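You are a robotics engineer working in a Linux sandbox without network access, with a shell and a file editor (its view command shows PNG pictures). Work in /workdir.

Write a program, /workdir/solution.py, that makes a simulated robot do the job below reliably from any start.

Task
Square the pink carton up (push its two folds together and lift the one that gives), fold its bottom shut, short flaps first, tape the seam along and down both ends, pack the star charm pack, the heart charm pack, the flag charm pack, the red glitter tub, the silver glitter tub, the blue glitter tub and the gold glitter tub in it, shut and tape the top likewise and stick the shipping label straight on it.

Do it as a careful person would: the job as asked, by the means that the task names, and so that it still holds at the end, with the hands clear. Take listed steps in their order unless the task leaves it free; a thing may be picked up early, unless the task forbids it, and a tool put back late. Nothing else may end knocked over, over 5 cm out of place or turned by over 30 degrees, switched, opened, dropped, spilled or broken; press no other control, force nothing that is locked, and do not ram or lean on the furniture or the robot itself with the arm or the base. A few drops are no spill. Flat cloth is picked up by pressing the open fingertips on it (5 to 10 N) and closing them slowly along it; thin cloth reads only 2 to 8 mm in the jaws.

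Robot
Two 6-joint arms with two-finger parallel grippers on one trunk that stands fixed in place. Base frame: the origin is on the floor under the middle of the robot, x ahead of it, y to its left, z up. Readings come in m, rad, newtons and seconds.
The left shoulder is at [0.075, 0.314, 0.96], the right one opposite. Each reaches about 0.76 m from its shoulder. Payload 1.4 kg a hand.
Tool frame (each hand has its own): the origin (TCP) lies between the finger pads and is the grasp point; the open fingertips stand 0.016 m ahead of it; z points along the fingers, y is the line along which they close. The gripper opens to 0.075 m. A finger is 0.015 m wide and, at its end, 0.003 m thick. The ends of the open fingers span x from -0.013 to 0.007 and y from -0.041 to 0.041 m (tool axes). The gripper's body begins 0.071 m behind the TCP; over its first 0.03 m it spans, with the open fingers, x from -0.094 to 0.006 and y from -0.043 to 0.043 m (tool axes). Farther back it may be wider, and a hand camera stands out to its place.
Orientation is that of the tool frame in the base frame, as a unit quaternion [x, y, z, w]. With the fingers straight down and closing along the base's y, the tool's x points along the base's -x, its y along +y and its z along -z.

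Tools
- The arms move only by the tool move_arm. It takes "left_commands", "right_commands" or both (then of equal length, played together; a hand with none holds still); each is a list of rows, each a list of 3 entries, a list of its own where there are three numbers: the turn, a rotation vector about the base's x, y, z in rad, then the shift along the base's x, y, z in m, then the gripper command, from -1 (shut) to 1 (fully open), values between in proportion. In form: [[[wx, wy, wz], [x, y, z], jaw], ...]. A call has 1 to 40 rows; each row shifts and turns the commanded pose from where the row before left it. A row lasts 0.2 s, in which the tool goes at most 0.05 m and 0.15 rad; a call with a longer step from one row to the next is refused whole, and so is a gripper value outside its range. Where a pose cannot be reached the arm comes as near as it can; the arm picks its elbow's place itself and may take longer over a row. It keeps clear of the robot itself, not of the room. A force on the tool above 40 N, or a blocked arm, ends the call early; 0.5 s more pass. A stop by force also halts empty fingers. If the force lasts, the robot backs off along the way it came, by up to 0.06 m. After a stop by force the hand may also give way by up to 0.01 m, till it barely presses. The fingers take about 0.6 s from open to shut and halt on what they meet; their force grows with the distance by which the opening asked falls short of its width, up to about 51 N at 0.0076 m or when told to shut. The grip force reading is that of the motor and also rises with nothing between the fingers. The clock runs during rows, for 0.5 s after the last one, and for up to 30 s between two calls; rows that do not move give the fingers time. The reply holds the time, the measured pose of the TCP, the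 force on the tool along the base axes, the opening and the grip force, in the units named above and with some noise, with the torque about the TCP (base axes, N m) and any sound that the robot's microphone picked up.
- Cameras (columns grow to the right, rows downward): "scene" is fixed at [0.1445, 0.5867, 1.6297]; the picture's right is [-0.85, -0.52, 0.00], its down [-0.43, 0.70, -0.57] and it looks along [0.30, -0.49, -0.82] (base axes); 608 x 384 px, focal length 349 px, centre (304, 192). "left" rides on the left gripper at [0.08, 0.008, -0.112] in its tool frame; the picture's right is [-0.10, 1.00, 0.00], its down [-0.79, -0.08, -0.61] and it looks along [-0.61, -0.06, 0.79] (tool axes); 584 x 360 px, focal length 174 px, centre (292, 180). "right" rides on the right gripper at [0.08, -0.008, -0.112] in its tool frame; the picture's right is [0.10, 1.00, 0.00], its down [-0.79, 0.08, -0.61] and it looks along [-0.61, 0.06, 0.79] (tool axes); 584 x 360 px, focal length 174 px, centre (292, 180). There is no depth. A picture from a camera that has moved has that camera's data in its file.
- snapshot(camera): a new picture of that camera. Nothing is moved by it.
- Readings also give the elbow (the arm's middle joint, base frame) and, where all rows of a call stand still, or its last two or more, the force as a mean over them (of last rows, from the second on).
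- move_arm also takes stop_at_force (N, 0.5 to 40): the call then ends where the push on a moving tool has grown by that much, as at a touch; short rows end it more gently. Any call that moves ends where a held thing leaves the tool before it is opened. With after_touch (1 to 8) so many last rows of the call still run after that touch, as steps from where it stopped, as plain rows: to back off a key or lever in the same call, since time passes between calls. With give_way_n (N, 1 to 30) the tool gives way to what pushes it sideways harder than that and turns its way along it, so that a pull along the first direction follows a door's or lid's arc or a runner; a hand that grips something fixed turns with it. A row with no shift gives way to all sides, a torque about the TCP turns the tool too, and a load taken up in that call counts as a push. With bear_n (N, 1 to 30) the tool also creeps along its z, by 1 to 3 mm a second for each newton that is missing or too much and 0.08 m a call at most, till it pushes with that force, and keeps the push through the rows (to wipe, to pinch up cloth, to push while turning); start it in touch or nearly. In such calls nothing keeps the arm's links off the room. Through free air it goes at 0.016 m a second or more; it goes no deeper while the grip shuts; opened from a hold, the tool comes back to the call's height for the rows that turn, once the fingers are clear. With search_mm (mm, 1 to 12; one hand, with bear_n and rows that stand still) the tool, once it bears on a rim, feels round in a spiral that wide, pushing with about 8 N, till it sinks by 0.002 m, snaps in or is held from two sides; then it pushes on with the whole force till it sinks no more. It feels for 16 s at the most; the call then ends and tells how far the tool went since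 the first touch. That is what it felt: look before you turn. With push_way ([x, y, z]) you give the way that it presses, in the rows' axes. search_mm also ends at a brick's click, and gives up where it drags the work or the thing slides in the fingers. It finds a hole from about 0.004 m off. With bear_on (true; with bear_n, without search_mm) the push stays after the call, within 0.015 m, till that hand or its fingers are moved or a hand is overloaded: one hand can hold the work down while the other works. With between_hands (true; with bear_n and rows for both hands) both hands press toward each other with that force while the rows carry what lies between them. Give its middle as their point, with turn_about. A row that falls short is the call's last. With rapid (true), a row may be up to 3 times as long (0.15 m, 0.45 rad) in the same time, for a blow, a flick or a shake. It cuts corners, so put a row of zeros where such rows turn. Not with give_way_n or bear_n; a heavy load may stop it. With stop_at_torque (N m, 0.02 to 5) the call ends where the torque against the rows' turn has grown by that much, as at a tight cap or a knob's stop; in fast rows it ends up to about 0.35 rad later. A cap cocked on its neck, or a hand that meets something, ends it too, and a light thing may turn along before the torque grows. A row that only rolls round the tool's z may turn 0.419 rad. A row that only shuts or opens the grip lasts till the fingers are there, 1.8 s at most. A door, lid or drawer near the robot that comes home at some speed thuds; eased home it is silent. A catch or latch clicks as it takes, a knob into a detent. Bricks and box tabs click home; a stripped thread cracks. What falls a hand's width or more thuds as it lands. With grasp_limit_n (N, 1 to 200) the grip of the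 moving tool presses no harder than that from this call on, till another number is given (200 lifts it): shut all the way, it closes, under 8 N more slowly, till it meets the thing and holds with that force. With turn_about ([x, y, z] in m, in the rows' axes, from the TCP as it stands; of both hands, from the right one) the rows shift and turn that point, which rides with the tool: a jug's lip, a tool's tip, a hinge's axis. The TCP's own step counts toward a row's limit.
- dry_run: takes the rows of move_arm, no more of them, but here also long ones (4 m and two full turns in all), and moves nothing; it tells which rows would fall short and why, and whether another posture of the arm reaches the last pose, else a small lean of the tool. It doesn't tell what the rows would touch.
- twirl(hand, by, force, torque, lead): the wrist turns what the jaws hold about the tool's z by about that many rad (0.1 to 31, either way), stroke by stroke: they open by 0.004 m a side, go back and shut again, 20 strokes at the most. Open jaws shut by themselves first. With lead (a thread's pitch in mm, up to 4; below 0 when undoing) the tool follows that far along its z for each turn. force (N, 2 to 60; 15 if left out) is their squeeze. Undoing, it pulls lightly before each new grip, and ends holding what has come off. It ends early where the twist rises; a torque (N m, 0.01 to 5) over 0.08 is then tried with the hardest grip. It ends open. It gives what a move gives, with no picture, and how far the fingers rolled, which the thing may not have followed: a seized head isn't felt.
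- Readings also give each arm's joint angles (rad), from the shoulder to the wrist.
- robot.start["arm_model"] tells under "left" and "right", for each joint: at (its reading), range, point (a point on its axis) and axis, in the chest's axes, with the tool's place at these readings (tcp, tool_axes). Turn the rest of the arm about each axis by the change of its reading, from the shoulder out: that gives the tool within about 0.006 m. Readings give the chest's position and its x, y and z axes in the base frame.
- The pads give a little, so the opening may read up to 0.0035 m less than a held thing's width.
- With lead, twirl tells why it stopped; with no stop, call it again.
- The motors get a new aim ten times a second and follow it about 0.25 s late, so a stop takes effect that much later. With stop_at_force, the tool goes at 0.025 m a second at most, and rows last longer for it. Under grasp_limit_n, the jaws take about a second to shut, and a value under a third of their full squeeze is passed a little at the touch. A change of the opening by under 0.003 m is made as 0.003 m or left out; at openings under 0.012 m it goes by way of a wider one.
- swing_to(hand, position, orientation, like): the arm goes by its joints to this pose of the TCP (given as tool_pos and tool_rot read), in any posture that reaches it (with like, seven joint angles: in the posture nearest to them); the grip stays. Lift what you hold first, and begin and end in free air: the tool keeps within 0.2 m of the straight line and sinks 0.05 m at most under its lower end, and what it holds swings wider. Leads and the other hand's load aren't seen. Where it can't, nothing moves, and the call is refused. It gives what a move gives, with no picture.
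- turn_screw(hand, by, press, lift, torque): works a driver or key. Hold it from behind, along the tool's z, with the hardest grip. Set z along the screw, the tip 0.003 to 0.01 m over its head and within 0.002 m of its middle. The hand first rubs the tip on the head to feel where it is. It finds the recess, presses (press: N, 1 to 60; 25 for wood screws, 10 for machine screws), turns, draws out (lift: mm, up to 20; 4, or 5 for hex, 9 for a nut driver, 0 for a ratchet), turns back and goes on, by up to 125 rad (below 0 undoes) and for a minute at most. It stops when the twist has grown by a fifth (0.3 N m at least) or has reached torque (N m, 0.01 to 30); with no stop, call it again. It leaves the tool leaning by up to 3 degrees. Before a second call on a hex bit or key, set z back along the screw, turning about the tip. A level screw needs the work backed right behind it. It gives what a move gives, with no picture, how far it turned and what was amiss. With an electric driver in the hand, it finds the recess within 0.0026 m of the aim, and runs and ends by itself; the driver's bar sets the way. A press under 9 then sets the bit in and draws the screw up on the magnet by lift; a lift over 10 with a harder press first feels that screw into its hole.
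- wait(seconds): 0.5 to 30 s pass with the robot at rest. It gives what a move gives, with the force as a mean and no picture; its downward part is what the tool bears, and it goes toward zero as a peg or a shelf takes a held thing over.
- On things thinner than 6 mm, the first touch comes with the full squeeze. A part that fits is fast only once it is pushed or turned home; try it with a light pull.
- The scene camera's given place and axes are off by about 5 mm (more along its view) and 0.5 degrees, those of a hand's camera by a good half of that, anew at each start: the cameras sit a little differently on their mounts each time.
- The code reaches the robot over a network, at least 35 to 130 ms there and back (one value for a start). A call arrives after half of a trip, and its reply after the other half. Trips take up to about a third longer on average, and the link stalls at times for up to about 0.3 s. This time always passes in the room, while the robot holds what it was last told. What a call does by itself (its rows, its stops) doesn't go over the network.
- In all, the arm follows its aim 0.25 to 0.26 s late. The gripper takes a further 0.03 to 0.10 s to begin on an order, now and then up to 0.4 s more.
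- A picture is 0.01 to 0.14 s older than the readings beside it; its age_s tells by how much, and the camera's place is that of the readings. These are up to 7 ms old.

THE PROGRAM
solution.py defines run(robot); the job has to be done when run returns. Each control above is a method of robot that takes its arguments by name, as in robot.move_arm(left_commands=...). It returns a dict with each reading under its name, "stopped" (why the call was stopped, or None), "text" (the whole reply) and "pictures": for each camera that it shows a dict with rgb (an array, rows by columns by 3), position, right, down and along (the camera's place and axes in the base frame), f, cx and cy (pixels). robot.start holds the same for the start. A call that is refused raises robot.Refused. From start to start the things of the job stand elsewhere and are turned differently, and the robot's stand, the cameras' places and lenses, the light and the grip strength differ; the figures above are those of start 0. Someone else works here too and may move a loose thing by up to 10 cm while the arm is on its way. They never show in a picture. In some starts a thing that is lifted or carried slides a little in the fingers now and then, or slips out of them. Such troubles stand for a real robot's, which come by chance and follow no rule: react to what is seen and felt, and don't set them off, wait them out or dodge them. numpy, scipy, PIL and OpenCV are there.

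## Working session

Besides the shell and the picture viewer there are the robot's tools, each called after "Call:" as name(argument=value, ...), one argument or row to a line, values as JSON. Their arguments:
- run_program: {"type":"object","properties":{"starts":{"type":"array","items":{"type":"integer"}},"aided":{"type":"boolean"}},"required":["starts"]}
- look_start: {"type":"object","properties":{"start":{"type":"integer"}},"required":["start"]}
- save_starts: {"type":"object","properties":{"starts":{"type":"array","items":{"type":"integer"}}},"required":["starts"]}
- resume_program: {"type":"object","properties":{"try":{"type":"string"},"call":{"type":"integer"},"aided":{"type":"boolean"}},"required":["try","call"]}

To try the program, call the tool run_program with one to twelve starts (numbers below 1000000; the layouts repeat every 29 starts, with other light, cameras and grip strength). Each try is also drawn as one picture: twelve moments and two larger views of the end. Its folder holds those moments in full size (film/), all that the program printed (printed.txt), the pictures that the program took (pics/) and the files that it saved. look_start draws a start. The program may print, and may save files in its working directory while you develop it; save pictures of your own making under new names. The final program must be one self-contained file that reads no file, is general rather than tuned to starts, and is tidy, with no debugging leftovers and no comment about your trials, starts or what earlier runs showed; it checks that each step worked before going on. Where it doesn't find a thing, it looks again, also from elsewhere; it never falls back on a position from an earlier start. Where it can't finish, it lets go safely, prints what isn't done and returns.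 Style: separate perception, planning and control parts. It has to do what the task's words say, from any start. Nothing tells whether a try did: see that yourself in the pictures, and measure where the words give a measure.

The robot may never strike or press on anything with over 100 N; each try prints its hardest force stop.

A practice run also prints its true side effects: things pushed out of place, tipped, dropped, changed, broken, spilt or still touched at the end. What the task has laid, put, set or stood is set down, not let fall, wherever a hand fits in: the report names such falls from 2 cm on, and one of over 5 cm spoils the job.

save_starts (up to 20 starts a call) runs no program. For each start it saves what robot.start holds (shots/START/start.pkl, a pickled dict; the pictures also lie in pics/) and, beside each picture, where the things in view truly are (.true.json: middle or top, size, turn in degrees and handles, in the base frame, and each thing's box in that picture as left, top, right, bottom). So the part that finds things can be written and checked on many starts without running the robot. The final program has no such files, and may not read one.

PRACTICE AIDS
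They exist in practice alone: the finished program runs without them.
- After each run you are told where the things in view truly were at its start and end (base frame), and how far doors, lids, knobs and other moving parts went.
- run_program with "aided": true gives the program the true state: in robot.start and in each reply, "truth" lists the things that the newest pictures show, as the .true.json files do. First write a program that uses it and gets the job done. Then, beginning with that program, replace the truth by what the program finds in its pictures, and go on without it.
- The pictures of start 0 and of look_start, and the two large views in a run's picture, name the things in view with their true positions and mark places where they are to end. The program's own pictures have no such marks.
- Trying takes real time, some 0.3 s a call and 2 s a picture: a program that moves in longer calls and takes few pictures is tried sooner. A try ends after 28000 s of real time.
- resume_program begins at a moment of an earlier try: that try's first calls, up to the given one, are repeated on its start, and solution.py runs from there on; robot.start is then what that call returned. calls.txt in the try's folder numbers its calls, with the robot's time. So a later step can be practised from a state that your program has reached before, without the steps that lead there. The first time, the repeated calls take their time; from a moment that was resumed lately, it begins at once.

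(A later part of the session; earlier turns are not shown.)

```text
truly, parts that move: pink carton left bottom flap turns from 90 (shut) to 0 (open) degrees: 0 at the start, 0 to 0 on the way, 0 at the end; pink carton front bottom flap turns from 90 (shut) to 0 (open) degrees: 0 at the start, 0 to 0 on the way, 0 at the end; pink carton left wall turns from 90 (shut) to 0 (open) degrees: 2 at the start, 2 to 2 on the way, 2 at the end; pink carton back bottom flap turns from 90 (shut) to 0 (open) degrees: 0 at the start, 0 to 0 on the way, 0 at the end; pink carton left top flap turns from 90 (shut) to 0 (open) degrees: 0 at the start, 0 to 0 on the way, 0 at the end; pink carton back wall turns from 90 (shut) to 0 (open) degrees: 178 at the start, 178 to 178 on the way, 178 at the end; pink carton right wall turns from 90 (shut) to 0 (open) degrees: 2 at the start, 2 to 2 on the way, 2 at the end; pink carton front top flap turns from 90 (shut) to 0 (open) degrees: 0 at the start, 0 to 0 on the way, 0 at the end
                                                                                                                                                                                                                                                                                                                                                                                                                                                                                                                                                                                                                                                                                                                                                                                                                                                                                                                                                                                                                                                                                                                                                                                                                                                                                                                                                                                                                    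                                                                                                                                                                                                                                                                                                                                                                                                                                                                                                                                                                                                                                                                                                                                                                                                                                                                                                                                                                                                                                                                                                                                                                              .

start 6: the program ran to its end; ended at 1104 s after 1052 calls; force stops 2, the hardest at 42 N; side effects: none; picture: runs/061_start6/film.png
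truly, at the start (base frame, m): pink carton middle [0.425, -0.185, 0.742], turned -90.0 degrees; star charm pack middle [0.478, 0.131, 0.753], turned -69.0 degrees; pink carton inside top [0.38, -0.185, 0.818], turned -90.0 degrees; heart charm pack middle [0.355, 0.06, 0.753], turned -59.0 degrees; flag charm pack middle [0.457, -0.022, 0.753], turned -179.0 degrees; red glitter tub middle [0.265, -0.044, 0.758], turned -135.0 degrees; silver glitter tub middle [0.473, 0.048, 0.758], turned -3.0 degrees; blue glitter tub middle [0.278, 0.086, 0.758], turned 88.0 degrees; gold glitter tub middle [0.552, 0.169, 0.758], turned 70.0 degrees; shipping label middle [0.573, 0.07, 0.815], turned -90.0 degrees; pink carton left bottom flap middle [0.34, -0.15, 0.748], turned to 0.0 degrees (shut 90.0, open 0.0); pink carton front bottom flap middle [0.336, -0.185, 0.742], turned to 0.0 degrees (shut 90.0, open 0.0); pink carton left wall middle [0.425, -0.15, 0.748], turned to 2.0 degrees (shut 90.0, open 0.0); pink carton back bottom flap middle [0.336, -0.335, 0.751], turned to 0.0 degrees (shut 90.0, open 0.0); pink carton left top flap middle [0.51, -0.15, 0.748], turned to 0.0 degrees (shut 90.0, open 0.0); pink carton back wall middle [0.425, -0.335, 0.751], turned to 178.0 degrees (shut 90.0, open 0.0)
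truly, at the end (base frame, m): pink carton middle [0.494, -0.098, 0.792], turned -39.0 degrees; shipping label middle [0.468, -0.123, 0.845], turned -130.0 degrees; ball of twine middle [0.4, 0.3, 0.775], turned 40.0 degrees; pink carton back wall middle [0.399, -0.218, 0.792], turned to 90.8 degrees (shut 90.0, open 0.0); pink carton back top flap middle [0.423, -0.188, 0.843], turned to 90.0 degrees (shut 90.0, open 0.0); blue tape gun middle [0.443, -0.577, 0.769], turned 10.0 degrees; pink carton left top flap middle [0.39, -0.111, 0.839], turned to 89.7 degrees (shut 90.0, open 0.0); pink carton front top flap middle [0.47, -0.127, 0.843], turned to 90.0 degrees (shut 90.0, open 0.0); pink carton left wall middle [0.36, -0.087, 0.792], turned to 89.2 degrees (shut 90.0, open 0.0); ball of twine middle [0.61, 0.27, 0.775], turned 0.0 degrees; carton leaflet middle [0.665, -0.28, 0.887], turned -90.0 degrees; pen pot middle [0.39, -0.795, 0.789], turned 0.0 degrees
truly, parts that move: pink carton left bottom flap turns from 90 (shut) to 0 (open) degrees: 0 at the start, 0 to 131.5 on the way, 89.7 at the end; pink carton front bottom flap turns from 90 (shut) to 0 (open) degrees: 0 at the start, -9.2 to 90.3 on the way, 89.9 at the end; pink carton left wall turns from 90 (shut) to 0 (open) degrees: 2 at the start, 2 to 135.1 on the way, 89.2 at the end; pink carton back bottom flap turns from 90 (shut) to 0 (open) degrees: 0 at the start, -37.2 to 90.3 on the way, 90 at the end; pink carton left top flap turns from 90 (shut) to 0 (open) degrees: 0 at the start, -62.4 to 121.6 on the way, 89.7 at the end; pink carton back wall turns from 90 (shut) to 0 (open) degrees: 178 at the start, 45 to 178 on the way, 90.8 at the end; pink carton back top flap turns from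 90 (shut) to 0 (open) degrees: 0 at the start, -41.1 to 90.3 on the way, 90 at the end; pink carton front top flap turns from 90 (shut) to 0 (open) degrees: 0 at the start, 0 to 90.3 on the way, 90 at the end
                                                                                                                                                                                                                                                                                                                                                                                                                                                                                                                                                                                                                                                                                                                                                                                                                                                                                                                                                                                                                                                                                                                                                                                                                                                                                                                                                                                                                                                                                                                                                                                                                                                                                                                                                                                                                                                                                                                                                                                                                                                                                                                                                                                                                                                                              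                                                                                                                                                                                                                                                                                                                    .

start 12: the program ran to its end; ended at 1093 s after 1035 calls; force stops 0; side effects: none; picture: runs/061_start12/film.png
truly, at the start (base frame, m): pink carton middle [0.443, -0.225, 0.742], turned -87.0 degrees; star charm pack middle [0.435, 0.11, 0.753], turned 111.0 degrees; pink carton inside top [0.398, -0.228, 0.818], turned -87.0 degrees; heart charm pack middle [0.354, 0.233, 0.753], turned 14.0 degrees; flag charm pack middle [0.542, -0.011, 0.753], turned 176.0 degrees; red glitter tub middle [0.542, 0.133, 0.758], turned -93.0 degrees; silver glitter tub middle [0.37, -0.034, 0.758], turned 159.0 degrees; blue glitter tub middle [0.311, 0.061, 0.758], turned -116.0 degrees; gold glitter tub middle [0.511, 0.211, 0.758], turned 2.0 degrees; shipping label middle [0.623, 0.07, 0.815], turned -90.0 degrees; pink carton left bottom flap middle [0.356, -0.195, 0.748], turned to 0.0 degrees (shut 90.0, open 0.0); pink carton front bottom flap middle [0.354, -0.23, 0.742], turned to 0.0 degrees (shut 90.0, open 0.0); pink carton left wall middle [0.441, -0.19, 0.748], turned to 2.0 degrees (shut 90.0, open 0.0); ball of twine middle [0.45, 0.3, 0.775], turned 40.0 degrees; pink carton left top flap middle [0.526, -0.186, 0.748], turned to 0.0 degrees (shut 90.0, open 0.0); pink carton back bottom flap middle [0.362, -0.38, 0.751], turned to 0.0 degrees (shut 90.0, open 0.0)
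truly, at the end (base frame, m): pink carton middle [0.505, -0.095, 0.792], turned -40.0 degrees; shipping label middle [0.48, -0.121, 0.845], turned -130.0 degrees; ball of twine middle [0.45, 0.3, 0.775], turned 40.0 degrees; pink carton back wall middle [0.408, -0.214, 0.792], turned to 90.4 degrees (shut 90.0, open 0.0); pink carton back top flap middle [0.432, -0.184, 0.843], turned to 90.1 degrees (shut 90.0, open 0.0); pink carton right top flap middle [0.513, -0.201, 0.839], turned to 89.8 degrees (shut 90.0, open 0.0); blue tape gun middle [0.493, -0.578, 0.769], turned 10.0 degrees; pink carton left top flap middle [0.4, -0.107, 0.839], turned to 89.8 degrees (shut 90.0, open 0.0); pink carton right wall middle [0.543, -0.226, 0.792], turned to 89.6 degrees (shut 90.0, open 0.0); pink carton front top flap middle [0.481, -0.124, 0.843], turned to 90.1 degrees (shut 90.0, open 0.0); pink carton left wall middle [0.37, -0.083, 0.792], turned to 89.6 degrees (shut 90.0, open 0.0); ball of twine middle [0.66, 0.27, 0.775], turned 0.0 degrees; carton leaflet middle [0.714, -0.28, 0.887], turned -90.0 degrees
truly, parts that move: pink carton left bottom flap turns from 90 (shut) to 0 (open) degrees: 0 at the start, 0 to 129.7 on the way, 89.7 at the end; pink carton front bottom flap turns from 90 (shut) to 0 (open) degrees: 0 at the start, -9.6 to 90.3 on the way, 90 at the end; pink carton left wall turns from 90 (shut) to 0 (open) degrees: 2 at the start, 2 to 135 on the way, 89.6 at the end; pink carton left top flap turns from 90 (shut) to 0 (open) degrees: 0 at the start, -58.1 to 123 on the way, 89.8 at the end; pink carton back bottom flap turns from 90 (shut) to 0 (open) degrees: 0 at the start, -36.8 to 90.3 on the way, 90 at the end; pink carton right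 bottom flap turns from 90 (shut) to 0 (open) degrees: -0 at the start, -0 to 137.3 on the way, 89.7 at the end; pink carton back wall turns from 90 (shut) to 0 (open) degrees: 178 at the start, 45 to 178 on the way, 90.4 at the end; pink carton right wall turns from 90 (shut) to 0 (open) degrees: 2 at the start, 2 to 135 on the way, 89.6 at the end
                                                                                                                                                                                                                                                                                                                                                                                                                                                                                                                                                                                                                                                                                                                                                                                                                                                                                                                                                                                                                                                                                                                                                                                                                                                                                                                                                                                                                                                                                                                                                                                                                                                                                                                                                                                                                                                                                                                                                                                                                                                                                                                                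                                                                                                                                                                                                                                                                                                                                                                                                                                                                  .

start 13: the program ran to its end; ended at 1305 s after 1141 calls; force stops 0; side effects: none; picture: runs/061_start13/film.png
truly, at the start (base frame, m): pink carton middle [0.533, -0.14, 0.742], turned -90.0 degrees; star charm pack middle [0.519, 0.144, 0.753], turned -88.0 degrees; pink carton inside top [0.489, -0.14, 0.818], turned -90.0 degrees; heart charm pack middle [0.572, 0.222, 0.753], turned -11.0 degrees; flag charm pack middle [0.596, 0.036, 0.753], turned 66.0 degrees; red glitter tub middle [0.507, 0.028, 0.758], turned -87.0 degrees; silver glitter tub middle [0.451, 0.146, 0.758], turned -176.0 degrees; blue glitter tub middle [0.638, 0.126, 0.758], turned -174.0 degrees; gold glitter tub middle [0.453, 0.317, 0.758], turned -122.0 degrees; shipping label middle [0.732, 0.116, 0.815], turned -70.0 degrees; pink carton left bottom flap middle [0.448, -0.106, 0.748], turned to 0.0 degrees (shut 90.0, open 0.0); pink carton front bottom flap middle [0.444, -0.141, 0.742], turned to 0.0 degrees (shut 90.0, open 0.0); pink carton left wall middle [0.533, -0.105, 0.748], turned to 2.0 degrees (shut 90.0, open 0.0); pink carton back bottom flap middle [0.445, -0.291, 0.751], turned to 0.0 degrees (shut 90.0, open 0.0); ball of twine middle [0.55, 0.35, 0.775], turned 40.0 degrees; pink carton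 back wall middle [0.534, -0.29, 0.751], turned to 178.0 degrees (shut 90.0, open 0.0)
truly, at the end (base frame, m): pink carton middle [0.555, -0.109, 0.792], turned -41.0 degrees; shipping label middle [0.531, -0.146, 0.845], turned -132.0 degrees; pink carton back wall middle [0.457, -0.228, 0.792], turned to 91.9 degrees (shut 90.0, open 0.0); pink carton back top flap middle [0.482, -0.199, 0.843], turned to 90.2 degrees (shut 90.0, open 0.0); ball of twine middle [0.55, 0.35, 0.775], turned 40.0 degrees; pink carton right top flap middle [0.561, -0.218, 0.839], turned to 89.9 degrees (shut 90.0, open 0.0); pink carton left top flap middle [0.452, -0.119, 0.839], turned to 89.9 degrees (shut 90.0, open 0.0); blue tape gun middle [0.581, -0.529, 0.769], turned 4.0 degrees; pink carton front top flap middle [0.53, -0.138, 0.843], turned to 90.2 degrees (shut 90.0, open 0.0); pink carton right wall middle [0.59, -0.242, 0.792], turned to 88.1 degrees (shut 90.0, open 0.0); pink carton left wall middle [0.422, -0.095, 0.792], turned to 88.1 degrees (shut 90.0, open 0.0)
truly, parts that move: pink carton left bottom flap turns from 90 (shut) to 0 (open) degrees: 0 at the start, 0 to 132.1 on the way, 89.7 at the end; pink carton front bottom flap turns from 90 (shut) to 0 (open) degrees: 0 at the start, -9.8 to 90.3 on the way, 90 at the end; pink carton left wall turns from 90 (shut) to 0 (open) degrees: 2 at the start, 2 to 135 on the way, 88.1 at the end; pink carton back bottom flap turns from 90 (shut) to 0 (open) degrees: 0 at the start, -37.3 to 90.3 on the way, 90 at the end; pink carton back wall turns from 90 (shut) to 0 (open) degrees: 178 at the start, 45 to 178 on the way, 91.9 at the end; pink carton left top flap turns from 90 (shut) to 0 (open) degrees: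 0 at the start, -62.5 to 131.8 on the way, 89.9 at the end; pink carton back top flap turns from 90 (shut) to 0 (open) degrees: 0 at the start, -40.8 to 90.3 on the way, 90.2 at the end; pink carton front top flap turns from 90 (shut) to 0 (open) degrees: 0 at the start, -0.6 to 90.3 on the way, 90.2 at the end
                                                                                                                                                                                                                                                                                                                                                                                                                                                                                                                                                                                                                                                                                                                                                                                                                                                                                                                                                                                                                                                                                                                                                                                                                                                                                                                                                                                                                                                                                                                                                                                                                                                                                                                                                                                                                                                                                                                                                                                                                                                                                                                                                                      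                                                                                                                                                                                                                                                                                                                                                                                                                            .

start 15: the program ran to its end; ended at 1024 s after 891 calls; force stops 0; side effects: none; picture: runs/061_start15/film.png
truly, at the start (base frame, m): pink carton middle [0.444, -0.24, 0.742], turned -88.0 degrees; star charm pack middle [0.513, 0.076, 0.753], turned 114.0 degrees; pink carton inside top [0.399, -0.241, 0.818], turned -88.0 degrees; heart charm pack middle [0.407, -0.071, 0.753], turned -123.0 degrees; flag charm pack middle [0.388, 0.041, 0.753], turned -167.0 degrees; red glitter tub middle [0.561, -0.004, 0.758], turned 148.0 degrees; silver glitter tub middle [0.6, 0.116, 0.758], turned -47.0 degrees; blue glitter tub middle [0.385, 0.121, 0.758], turned 19.0 degrees; gold glitter tub middle [0.467, 0.003, 0.758], turned 99.0 degrees; shipping label middle [0.691, 0.058, 0.815], turned -104.0 degrees; pink carton left bottom flap middle [0.358, -0.208, 0.748], turned to 0.0 degrees (shut 90.0, open 0.0); ball of twine middle [0.5, 0.25, 0.775], turned 40.0 degrees; pink carton front bottom flap middle [0.355, -0.243, 0.742], turned to 0.0 degrees (shut 90.0, open 0.0); pink carton left wall middle [0.443, -0.205, 0.748], turned to 2.0 degrees (shut 90.0, open 0.0); pink carton back bottom flap middle [0.36, -0.393, 0.751], turned to 0.0 degrees (shut 90.0, open 0.0); pink carton left top flap middle [0.527, -0.202, 0.748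], turned to 0.0 degrees (shut 90.0, open 0.0)
truly, at the end (base frame, m): pink carton middle [0.584, -0.137, 0.792], turned -81.0 degrees; pink carton inside top [0.508, -0.149, 0.748], turned -81.0 degrees; heart charm pack middle [0.559, -0.203, 0.76], turned -161.0 degrees; flag charm pack middle [0.394, 0.014, 0.753], turned -177.0 degrees; silver glitter tub middle [0.501, -0.233, 0.765], turned -83.0 degrees; blue glitter tub middle [0.501, -0.125, 0.764], turned 112.0 degrees; gold glitter tub middle [0.499, -0.182, 0.764], turned 140.0 degrees; shipping label middle [0.691, 0.058, 0.815], turned -104.0 degrees; pink carton right top flap middle [0.53, -0.277, 0.873], turned to -26.9 degrees (shut 90.0, open 0.0); pink carton back top flap middle [0.422, -0.165, 0.88], turned to -16.5 degrees (shut 90.0, open 0.0); ball of twine middle [0.5, 0.25, 0.775], turned 40.0 degrees; pink carton right wall middle [0.526, -0.26, 0.793], turned to 89.5 degrees (shut 90.0, open 0.0); pink carton back wall middle [0.433, -0.163, 0.793], turned to 90.5 degrees (shut 90.0, open 0.0); blue tape gun middle [0.503, -0.613, 0.769], turned 36.0 degrees; pink carton right bottom flap middle [0.52, -0.223, 0.746], turned to 89.7 degrees (shut 90.0, open 0.0); pink carton back bottom flap middle [0.47, -0.157, 0.742], turned to 89.9 degrees (shut 90.0, open 0.0)
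truly, parts that move: pink carton left bottom flap turns from 90 (shut) to 0 (open) degrees: 0 at the start, 0 to 133.1 on the way, 89.7 at the end; pink carton front bottom flap turns from 90 (shut) to 0 (open) degrees: 0 at the start, -12.2 to 90.3 on the way, 90 at the end; pink carton left wall turns from 90 (shut) to 0 (open) degrees: 2 at the start, 2 to 135.1 on the way, 89.5 at the end; pink carton back bottom flap turns from 90 (shut) to 0 (open) degrees: 0 at the start, -38 to 90.3 on the way, 89.9 at the end; pink carton left top flap turns from 90 (shut) to 0 (open) degrees: 0 at the start, -58.6 to 1.4 on the way, -27 at the end; pink carton right bottom flap turns from 90 (shut) to 0 (open) degrees: -0 at the start, -0 to 139.4 on the way, 89.7 at the end; pink carton back wall turns from 90 (shut) to 0 (open) degrees: 178 at the start, 45 to 178 on the way, 90.5 at the end; pink carton right wall turns from 90 (shut) to 0 (open) degrees: 2 at the start, 2 to 135.1 on the way, 89.5 at the end
                                                                                                                                                                                                                                                                                                                                                                                                                                                                                                                                                                                                                                                                                                                                                                                                                                                                                                                                                                                                                                                                                                                                                                                                                                                                                                                                                                                                                                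                                                                                                                                                                                                                                                                                                                                                                                                                                                                                                                                                                                                                                                                                                                                                                                                                                                                                                                                                                                                                                                                                                                                                                  .

start 17: the program ran to its end; ended at 1172 s after 1116 calls; force stops 0; side effects: none; picture: runs/061_start17/film.png
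truly, at the start (base frame, m): pink carton middle [0.449, -0.149, 0.742], turned -77.0 degrees; star charm pack middle [0.445, 0.122, 0.753], turned -84.0 degrees; pink carton inside top [0.406, -0.159, 0.818], turned -77.0 degrees; heart charm pack middle [0.556, 0.275, 0.753], turned -150.0 degrees; flag charm pack middle [0.55, 0.063, 0.753], turned 131.0 degrees; red glitter tub middle [0.322, 0.078, 0.758], turned -119.0 degrees; silver glitter tub middle [0.477, 0.253, 0.758], turned -144.0 degrees; blue glitter tub middle [0.366, 0.218, 0.758], turned -64.0 degrees; gold glitter tub middle [0.429, 0.036, 0.758], turned -139.0 degrees; shipping label middle [0.635, 0.082, 0.815], turned -95.0 degrees; pink carton left bottom flap middle [0.358, -0.134, 0.748], turned to 0.0 degrees (shut 90.0, open 0.0); pink carton front bottom flap middle [0.363, -0.169, 0.742], turned to 0.0 degrees (shut 90.0, open 0.0); pink carton left wall middle [0.441, -0.115, 0.748], turned to 2.0 degrees (shut 90.0, open 0.0); ball of twine middle [0.45, 0.35, 0.775], turned 40.0 degrees; pink carton back bottom flap middle [0.398, -0.315, 0.751], turned to 0.0 degrees (shut 90.0, open 0.0); pink carton left top flap middle [0.524, -0.095, 0.748], turned to 0.0 degrees (shut 90.0, open 0.0)
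truly, at the end (base frame, m): pink carton middle [0.513, -0.101, 0.792], turned -41.0 degrees; shipping label middle [0.485, -0.125, 0.845], turned -132.0 degrees; ball of twine middle [0.45, 0.35, 0.775], turned 40.0 degrees; pink carton back wall middle [0.413, -0.218, 0.792], turned to 90.8 degrees (shut 90.0, open 0.0); pink carton back top flap middle [0.438, -0.189, 0.843], turned to 90.2 degrees (shut 90.0, open 0.0); blue tape gun middle [0.487, -0.529, 0.769], turned 21.0 degrees; pink carton right top flap middle [0.518, -0.208, 0.839], turned to 89.9 degrees (shut 90.0, open 0.0); pink carton left top flap middle [0.408, -0.11, 0.839], turned to 89.9 degrees (shut 90.0, open 0.0); pink carton right wall middle [0.547, -0.233, 0.792], turned to 89.2 degrees (shut 90.0, open 0.0); pink carton front top flap middle [0.488, -0.129, 0.843], turned to 90.2 degrees (shut 90.0, open 0.0); pink carton left wall middle [0.379, -0.086, 0.792], turned to 89.2 degrees (shut 90.0, open 0.0); pen pot middle [0.44, -0.745, 0.789], turned 0.0 degrees; ball of twine middle [0.66, 0.32, 0.775], turned 0.0 degrees
truly, parts that move: pink carton left bottom flap turns from 90 (shut) to 0 (open) degrees: 0 at the start, 0 to 127.2 on the way, 89.7 at the end; pink carton front bottom flap turns from 90 (shut) to 0 (open) degrees: 0 at the start, -10 to 90.3 on the way, 90 at the end; pink carton left wall turns from 90 (shut) to 0 (open) degrees: 2 at the start, 2 to 135.1 on the way, 89.2 at the end; pink carton back bottom flap turns from 90 (shut) to 0 (open) degrees: 0 at the start, -37.4 to 90.3 on the way, 90 at the end; pink carton left top flap turns from 90 (shut) to 0 (open) degrees: 0 at the start, -61.7 to 123.2 on the way, 89.9 at the end; pink carton back wall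 turns from 90 (shut) to 0 (open) degrees: 178 at the start, 45 to 178 on the way, 90.8 at the end; pink carton back top flap turns from 90 (shut) to 0 (open) degrees: 0 at the start, -41.4 to 90.3 on the way, 90.2 at the end; pink carton front top flap turns from 90 (shut) to 0 (open) degrees: 0 at the start, -1 to 90.3 on the way, 90.2 at the end
                                                                                                                                                                                                                                                                                                                                                                                                                                                                                                                                                                                                                                                                                                                                                                                                                                                                                                                                                                                                                                                                                                                                                                                                                                                                                                                                                                                                                                                                                                                                                                                                                                                                                                                                                                                                                                                                                                                                                                                                                                                                                                                                 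                                                                                                                                                                                                                                                                                                                                                                                                                                                                 .

start 21: the program ran to its end; ended at 528 s after 497 calls; force stops 0; side effects: parcel on the floor; picture: runs/061_start21/film.png
truly, at the start (base frame, m): pink carton middle [0.494, -0.222, 0.742], turned -84.0 degrees; star charm pack middle [0.555, 0.092, 0.753], turned -170.0 degrees; pink carton inside top [0.45, -0.227, 0.818], turned -84.0 degrees; heart charm pack middle [0.447, 0.185, 0.753], turned 92.0 degrees; flag charm pack middle [0.645, 0.196, 0.753], turned -161.0 degrees; red glitter tub middle [0.563, -0.052, 0.758], turned 58.0 degrees; silver glitter tub middle [0.449, 0.033, 0.758], turned 130.0 degrees; blue glitter tub middle [0.532, 0.162, 0.758], turned -114.0 degrees; gold glitter tub middle [0.437, -0.048, 0.758], turned 106.0 degrees; shipping label middle [0.721, 0.043, 0.815], turned -101.0 degrees; pink carton left bottom flap middle [0.406, -0.197, 0.748], turned to 0.0 degrees (shut 90.0, open 0.0); pink carton front bottom flap middle [0.406, -0.232, 0.742], turned to 0.0 degrees (shut 90.0, open 0.0); pink carton left wall middle [0.49, -0.187, 0.748], turned to 2.0 degrees (shut 90.0, open 0.0); ball of twine middle [0.55, 0.3, 0.775], turned 40.0 degrees; pink carton left top flap middle [0.575, -0.178, 0.748], turned to 0.0 degrees (shut 90.0, open 0.0);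 pink carton back bottom flap middle [0.423, -0.381, 0.751], turned to 0.0 degrees (shut 90.0, open 0.0)
truly, at the end (base frame, m): star charm pack middle [0.555, 0.092, 0.753], turned -170.0 degrees; pink carton inside top [0.263, -0.344, 0.111], turned 22.0 degrees; heart charm pack middle [0.447, 0.185, 0.753], turned 92.0 degrees; flag charm pack middle [0.645, 0.196, 0.753], turned -161.0 degrees; red glitter tub middle [0.632, 0.114, 0.758], turned 42.0 degrees; silver glitter tub middle [0.481, 0.082, 0.758], turned 115.0 degrees; blue glitter tub middle [0.532, 0.162, 0.758], turned -114.0 degrees; gold glitter tub middle [0.441, 0.261, 0.758], turned 46.0 degrees; shipping label middle [0.721, 0.043, 0.815], turned -101.0 degrees; blue tape gun middle [0.519, -0.545, 0.769], turned 42.0 degrees; carton leaflet middle [0.785, -0.267, 0.887], turned -89.0 degrees; label feeder middle [0.758, 0.036, 0.777], turned -101.0 degrees; ball of twine middle [0.55, 0.3, 0.775], turned 40.0 degrees
truly, parts that move: pink carton left bottom flap turns from 90 (shut) to 0 (open) degrees: 0 at the start, 0 to 134 on the way, 89.9 at the end; pink carton front bottom flap turns from 90 (shut) to 0 (open) degrees: 0 at the start, -8.1 to 90.3 on the way, 90.2 at the end; pink carton left wall turns from 90 (shut) to 0 (open) degrees: 2 at the start, 2 to 135 on the way, 87.4 at the end; pink carton left top flap turns from 90 (shut) to 0 (open) degrees: 0 at the start, 0 to 0.3 on the way, 0.3 at the end; pink carton back bottom flap turns from 90 (shut) to 0 (open) degrees: 0 at the start, -38.5 to 90.3 on the way, 90.1 at the end; pink carton back wall turns from 90 (shut) to 0 (open) degrees: 178 at the start, 45 to 178 on the way, 92.6 at the end; pink carton back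 top flap turns from 90 (shut) to 0 (open) degrees: 0 at the start, -0.2 to 4.2 on the way, -0 at the end; pink carton front top flap turns from 90 (shut) to 0 (open) degrees: 0 at the start, 0 to 2.1 on the way, 1.3 at the end
                                                                                                                                                                                                                                                                                                                                                                                                                                                                                                                                                                                                                                                                                                                                                                                                                                                                                                                                                                                                                                                                                                                                                                                                                                                                                                                                                                                                                                                                                                                                                                                                                                                                                                                                                                                                                                                                                                                                                                                                                                                                                                                                                                                                                                                            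                                                                                                                                                                                                                                                                                                                                      .

start 23: the program ran to its end; ended at 1152 s after 1023 calls; force stops 0; side effects: none; picture: runs/061_start23/film.png
truly, at the start (base frame, m): pink carton middle [0.528, -0.268, 0.742], turned -86.0 degrees; star charm pack middle [0.479, -0.019, 0.753], turned -6.0 degrees; pink carton inside top [0.483, -0.271, 0.818], turned -86.0 degrees; heart charm pack middle [0.518, 0.147, 0.753], turned -83.0 degrees; flag charm pack middle [0.576, -0.036, 0.753], turned 52.0 degrees; red glitter tub middle [0.42, 0.046, 0.758], turned 178.0 degrees; silver glitter tub middle [0.401, 0.179, 0.758], turned 171.0 degrees; blue glitter tub middle [0.706, 0.114, 0.758], turned 48.0 degrees; gold glitter tub middle [0.592, 0.168, 0.758], turned 105.0 degrees; shipping label middle [0.681, -0.002, 0.815], turned -94.0 degrees; pink carton left bottom flap middle [0.44, -0.239, 0.748], turned to 0.0 degrees (shut 90.0, open 0.0); pink carton front bottom flap middle [0.439, -0.274, 0.742], turned to 0.0 degrees (shut 90.0, open 0.0); ball of twine middle [0.5, 0.25, 0.775], turned 40.0 degrees; pink carton left wall middle [0.525, -0.233, 0.748], turned to 2.0 degrees (shut 90.0, open 0.0); pink carton back bottom flap middle [0.449, -0.424, 0.751], turned to 0.0 degrees (shut 90.0, open 0.0); pink carton left top flap middle [0.61, -0.228, 0.748], turned to 0.0 degrees (shut 90.0, open 0.0)
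truly, at the end (base frame, m): pink carton middle [0.542, -0.1, 0.792], turned -40.0 degrees; shipping label middle [0.681, -0.002, 0.815], turned -94.0 degrees; pink carton back wall middle [0.449, -0.222, 0.792], turned to 92.6 degrees (shut 90.0, open 0.0); pink carton back top flap middle [0.473, -0.192, 0.843], turned to 90.2 degrees (shut 90.0, open 0.0); ball of twine middle [0.5, 0.25, 0.775], turned 40.0 degrees; pink carton right top flap middle [0.551, -0.209, 0.839], turned to 89.9 degrees (shut 90.0, open 0.0); pink carton left top flap middle [0.44, -0.112, 0.839], turned to 89.9 degrees (shut 90.0, open 0.0); pink carton right wall middle [0.581, -0.232, 0.792], turned to 87.4 degrees (shut 90.0, open 0.0); pink carton front top flap middle [0.518, -0.129, 0.843], turned to 90.1 degrees (shut 90.0, open 0.0); blue tape gun middle [0.418, -0.725, 0.769], turned 22.0 degrees; pink carton left wall middle [0.409, -0.089, 0.792], turned to 87.4 degrees (shut 90.0, open 0.0)
truly, parts that move: pink carton left bottom flap turns from 90 (shut) to 0 (open) degrees: 0 at the start, 0 to 132.6 on the way, 89.7 at the end; pink carton front bottom flap turns from 90 (shut) to 0 (open) degrees: 0 at the start, -8.6 to 90.3 on the way, 90 at the end; pink carton left wall turns from 90 (shut) to 0 (open) degrees: 2 at the start, 2 to 135.1 on the way, 87.4 at the end; pink carton back bottom flap turns from 90 (shut) to 0 (open) degrees: 0 at the start, -37.8 to 90.3 on the way, 90 at the end; pink carton left top flap turns from 90 (shut) to 0 (open) degrees: 0 at the start, -63.1 to 125.1 on the way, 89.9 at the end; pink carton back wall turns from 90 (shut) to 0 (open) degrees: 178 at the start, 45 to 178 on the way, 92.6 at the end; pink carton front top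 flap turns from 90 (shut) to 0 (open) degrees: 0 at the start, -0.5 to 90.3 on the way, 90.1 at the end; pink carton back top flap turns from 90 (shut) to 0 (open) degrees: 0 at the start, -41.3 to 90.3 on the way, 90.2 at the end
                                                                                                                                                                                                                                                                                                                                                                                                                                                                                                                                                                                                                                                                                                                                                                                                                                                                                                                                                                                                                                                                                                                                                                                                                                                                                                                                                                                                                                                                                                                                                                                                                                                                                                                                                                                                                                                                                                                                                                                                                                                                                                                                                                                                                                                        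                                                                                                                                                                                                                                                                                                                                          .

start 26: the program ran to its end; ended at 1303 s after 1117 calls; force stops 0; side effects: none; picture: runs/061_start26/film.png
truly, at the start (base frame, m): pink carton middle [0.422, -0.236, 0.742], turned -95.0 degrees; star charm pack middle [0.538, 0.072, 0.753], turned 72.0 degrees; pink carton inside top [0.378, -0.233, 0.818], turned -95.0 degrees; heart charm pack middle [0.342, 0.181, 0.753], turned 33.0 degrees; flag charm pack middle [0.498, -0.05, 0.753], turned -58.0 degrees; red glitter tub middle [0.387, -0.07, 0.758], turned -65.0 degrees; silver glitter tub middle [0.427, 0.143, 0.758], turned 117.0 degrees; blue glitter tub middle [0.426, 0.064, 0.758], turned -142.0 degrees; gold glitter tub middle [0.338, 0.041, 0.758], turned -59.0 degrees; shipping label middle [0.64, 0.049, 0.815], turned -95.0 degrees; pink carton left bottom flap middle [0.34, -0.194, 0.748], turned to 0.0 degrees (shut 90.0, open 0.0); pink carton front bottom flap middle [0.334, -0.229, 0.742], turned to 0.0 degrees (shut 90.0, open 0.0); pink carton left wall middle [0.425, -0.201, 0.748], turned to 2.0 degrees (shut 90.0, open 0.0); pink carton back bottom flap middle [0.321, -0.378, 0.751], turned to 0.0 degrees (shut 90.0, open 0.0); ball of twine middle [0.45, 0.25, 0.775], turned 40.0 degrees; pink carton back wall middle [0.41, -0.386, 0.751], turned to 178.0 degrees (shut 90.0, open 0.0)
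truly, at the end (base frame, m): pink carton middle [0.505, -0.101, 0.792], turned -39.0 degrees; shipping label middle [0.482, -0.134, 0.845], turned -131.0 degrees; pink carton back wall middle [0.412, -0.223, 0.792], turned to 92.5 degrees (shut 90.0, open 0.0); pink carton back top flap middle [0.436, -0.194, 0.843], turned to 90.1 degrees (shut 90.0, open 0.0); ball of twine middle [0.45, 0.25, 0.775], turned 40.0 degrees; blue tape gun middle [0.479, -0.582, 0.769], turned 4.0 degrees; pink carton left top flap middle [0.403, -0.114, 0.839], turned to 89.8 degrees (shut 90.0, open 0.0); pink carton front top flap middle [0.481, -0.13, 0.843], turned to 90.1 degrees (shut 90.0, open 0.0); pink carton left wall middle [0.372, -0.091, 0.792], turned to 87.5 degrees (shut 90.0, open 0.0); carton leaflet middle [0.716, -0.322, 0.887], turned -91.0 degrees
truly, parts that move: pink carton left bottom flap turns from 90 (shut) to 0 (open) degrees: 0 at the start, 0 to 131 on the way, 89.7 at the end; pink carton front bottom flap turns from 90 (shut) to 0 (open) degrees: 0 at the start, -8.2 to 90.3 on the way, 89.9 at the end; pink carton left wall turns from 90 (shut) to 0 (open) degrees: 2 at the start, 2 to 135.1 on the way, 87.5 at the end; pink carton back bottom flap turns from 90 (shut) to 0 (open) degrees: 0 at the start, -40.1 to 90.3 on the way, 90 at the end; pink carton back wall turns from 90 (shut) to 0 (open) degrees: 178 at the start, 45 to 178 on the way, 92.5 at the end; pink carton back top flap turns from 90 (shut) to 0 (open) degrees: 0 at the start, -41.6 to 90.3 on the way, 90.1 at the end; pink carton front top flap turns from 90 (shut) to 0 (open) degrees: 0 at the start, 0 to 90.3 on the way, 90.1 at the end; pink carton left top flap turns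 from 90 (shut) to 0 (open) degrees: 0 at the start, -59.7 to 124.2 on the way, 89.8 at the end
                                                                                                                                                                                                                                                                                                                                                                                                                                                                                                                                                                                                                                                                                                                                                                                                                                                                                                                                                                                                                                                                                                                                                                                                                                                                                                                                                                                                                                                                                                                                                                                                                                                                                                                                                                                                                                                                                                                                                                                                                                                                                                                                                                                                                                                                                                                                                                                                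                                                                                                                                                                                                  .
```

```bash
cd /workdir; for s in 5 11 18 24 6 12 13 15 17 21 23 26; do echo "--- $s"; grep -E "^## TROUBLE|^TROUBLE|tape cover|OUT OF TIME|Traceback|Error" runs/061_start$s/printed.txt | cut -c1-210; done
```

```text
--- 5
## TROUBLE call 333 t=368 tape the bottom: the arm was stopped: stopped in row 29 (right hand): the held thing left the tool; the commanded pose is now the measure ['tape:133', 'lay_strip:108', 'prepare:58', 'g
## TROUBLE call 350 t=387 tape the bottom: the tape gun is not found ['recover:80', 'gun:163', 'expect:18']
## TROUBLE call 365 t=404 tape the bottom: the tape gun is not found ['recover:80', 'gun:163', 'expect:18']
TROUBLE tape the bottom : the tape gun is not found @ ['persist:86', 'recover:80', 'gun:163', 'expect:18']
--- 11
   tape cover [63, 64, 65, 66] [1. 1. 1.]
## TROUBLE call 597 t=655 pack 3 of the goods: the arm was stopped: right hand out of reach, approached as far as the arm can ['pack:54', 'stow:59', 'take:78', 'descend:27', 'move:139']
   tape cover [152, 153, 154, 155] [1. 1. 1.]
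## TROUBLE call 1098 t=1177 smooth the label down: the label is not seen to lie straight on the carton ['smooth:72', 'expect:18']
## TROUBLE call 1127 t=1207 smooth the label down: the label is not seen to lie straight on the carton ['smooth:72', 'expect:18']
## TROUBLE call 1156 t=1237 smooth the label down: the label is not seen to lie straight on the carton ['smooth:72', 'expect:18']
TROUBLE smooth the label down : the label is not seen to lie straight on the carton @ ['persist:87', 'smooth:72', 'expect:18']
--- 18
   tape cover [59, 60, 61, 62] [1. 1. 1.]
## TROUBLE call 812 t=890 tape the top: the arm was stopped: stopped in row 14 (right hand): the held thing left the tool; the commanded pose is now the measure ['tape:133', 'lay_strip:108', 'prepare:58', 'go:1
## TROUBLE call 829 t=908 tape the top: the tape gun is not found ['recover:80', 'gun:163', 'expect:18']
## TROUBLE call 844 t=924 tape the top: the tape gun is not found ['recover:80', 'gun:163', 'expect:18']
TROUBLE tape the top : the tape gun is not found @ ['persist:86', 'recover:80', 'gun:163', 'expect:18']
--- 24
## TROUBLE call 91 t=149 make room: the silver glitter tub is not where it was seen ['make_room:62', 'make_room:174', 'clear:159', '<genexpr>:159', 'put_by:153']
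## TROUBLE call 145 t=224 make room: the silver glitter tub is not where it was seen ['make_room:62', 'make_room:174', 'clear:159', '<genexpr>:159', 'put_by:153']
## TROUBLE call 199 t=300 make room: the silver glitter tub is not where it was seen ['make_room:62', 'make_room:174', 'clear:159', '<genexpr>:159', 'put_by:153']
TROUBLE make room : the silver glitter tub is not where it was seen @ ['persist:87', 'make_room:62', 'make_room:174', 'clear:159']
--- 6
## TROUBLE call 55 t=96 lay the gun aside: the arm was stopped: stopped in row 3 (right hand): the force on the tool passed its limit at 42 N (the readings are fro ['gun_aside:59', 'make_room:282', 'carry_to:26
## TROUBLE call 60 t=102 lay the gun aside: the arm was stopped: stopped in row 3 (right hand): the force on the tool passed its limit at 40 N (the readings are fro ['recover:76', 'let_go:71', 'put:255', 'move:
   tape cover [72, 73, 74, 75] [1.   0.71 1.  ]
   tape cover [145, 146, 147, 148] [1. 1. 1.]
--- 12
## TROUBLE call 67 t=112 make room: the left hand missed the flag charm pack ['make_room:62', 'make_room:174', 'clear:159', '<genexpr>:159', 'put_by:153']
   tape cover [72, 73, 74, 75] [1. 1. 1.]
   tape cover [147, 148, 149, 150] [1. 1. 1.]
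--- 13
   tape cover [63, 64, 65, 66] [1. 1. 1.]
## TROUBLE call 544 t=587 pack 1 of the goods: the right hand missed the star charm pack ['pack:54', 'stow:59', 'take:86', 'expect:18']
   tape cover [159, 160, 161, 162] [1. 1. 1.]
--- 15
## TROUBLE call 326 t=360 fold the bottom's long flaps: a long flap sprang back ['fold_long_flaps:210', 'expect:18']
## TROUBLE call 369 t=392 fold the bottom's long flaps: a long flap sprang back ['fold_long_flaps:210', 'expect:18']
   tape cover [91, 92, 93, 94] [1. 1. 1.]
## TROUBLE call 868 t=993 pack 7 of the goods: the flag charm pack can't be reached ['pack:54', 'stow:59', 'take:65', 'expect:18']
## TROUBLE call 878 t=1007 pack 7 of the goods: the flag charm pack can't be reached ['pack:54', 'stow:59', 'take:65', 'expect:18']
## TROUBLE call 888 t=1020 pack 7 of the goods: the flag charm pack can't be reached ['pack:54', 'stow:59', 'take:65', 'expect:18']
TROUBLE pack 7 of the goods : the flag charm pack can't be reached @ ['persist:87', 'pack:54', 'stow:59', 'take:65']
--- 17
   tape cover [62, 63, 64, 65] [1. 1. 1.]
   tape cover [152, 153, 154, 155] [1. 1. 1.]
--- 21
   tape cover [69, 70, 71, 72] [1.   0.86 1.  ]
## TROUBLE call 488 t=522 lay the carton on its side: the arm was stopped: right hand out of reach, approached as far as the arm can ['cleared:54', 'lay_down:71', 'lead:28', 'move:139', 'play:162']
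## TROUBLE call 490 t=523 lay the carton on its side: the arm was stopped: right hand out of reach, approached as far as the arm can ['recover:76', 'let_go:67', 'back_off:52', 'move:139', 'play:162']
## TROUBLE call 492 t=524 lay the carton on its side: the arm was stopped: right hand out of reach, approached as far as the arm can ['recover:76', 'let_go:67', 'back_off:52', 'move:139', 'play:162']
TROUBLE lay the carton on its side : the arm was stopped: right hand out of reach, approached as far as the arm can @ ['persist:86', 'recover:76', 'let_go:67', 'back_off:52']
## TROUBLE call 495 t=526 withdraw: the arm was stopped: right hand out of reach, approached as far as the arm can ['let_go:67', 'back_off:52', 'move:139', 'play:162']
## TROUBLE call 496 t=527 withdraw: the arm was stopped: right hand out of reach, approached as far as the arm can ['let_go:67', 'back_off:52', 'move:139', 'play:162']
## TROUBLE call 497 t=528 withdraw: the arm was stopped: right hand out of reach, approached as far as the arm can ['let_go:67', 'back_off:52', 'move:139', 'play:162']
--- 23
   tape cover [61, 62, 63, 64] [1. 1. 1.]
   tape cover [148, 149, 150, 151] [1. 1. 1.]
## TROUBLE call 1000 t=1125 put the gun back: the arm was stopped: right hand out of reach, approached as far as the arm can ['put_back:271', 'carry_to:264', 'take:210', 'descend:25', 'track:184']
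## TROUBLE call 1011 t=1137 put the gun back: the right hand can't reach where it has to go ['put_back:271', 'carry_to:264', 'take:201', 'go:19', 'travel:215']
## TROUBLE call 1020 t=1146 put the gun back: the right hand can't reach where it has to go ['put_back:271', 'carry_to:264', 'take:201', 'go:19', 'travel:215']
TROUBLE put the gun back : the right hand can't reach where it has to go @ ['persist:87', 'put_back:271', 'carry_to:264', 'take:201']
--- 26
   tape cover [61, 62, 63, 64] [1. 1. 1.]
   tape cover [150, 151, 152, 153] [1. 1. 1.]
```

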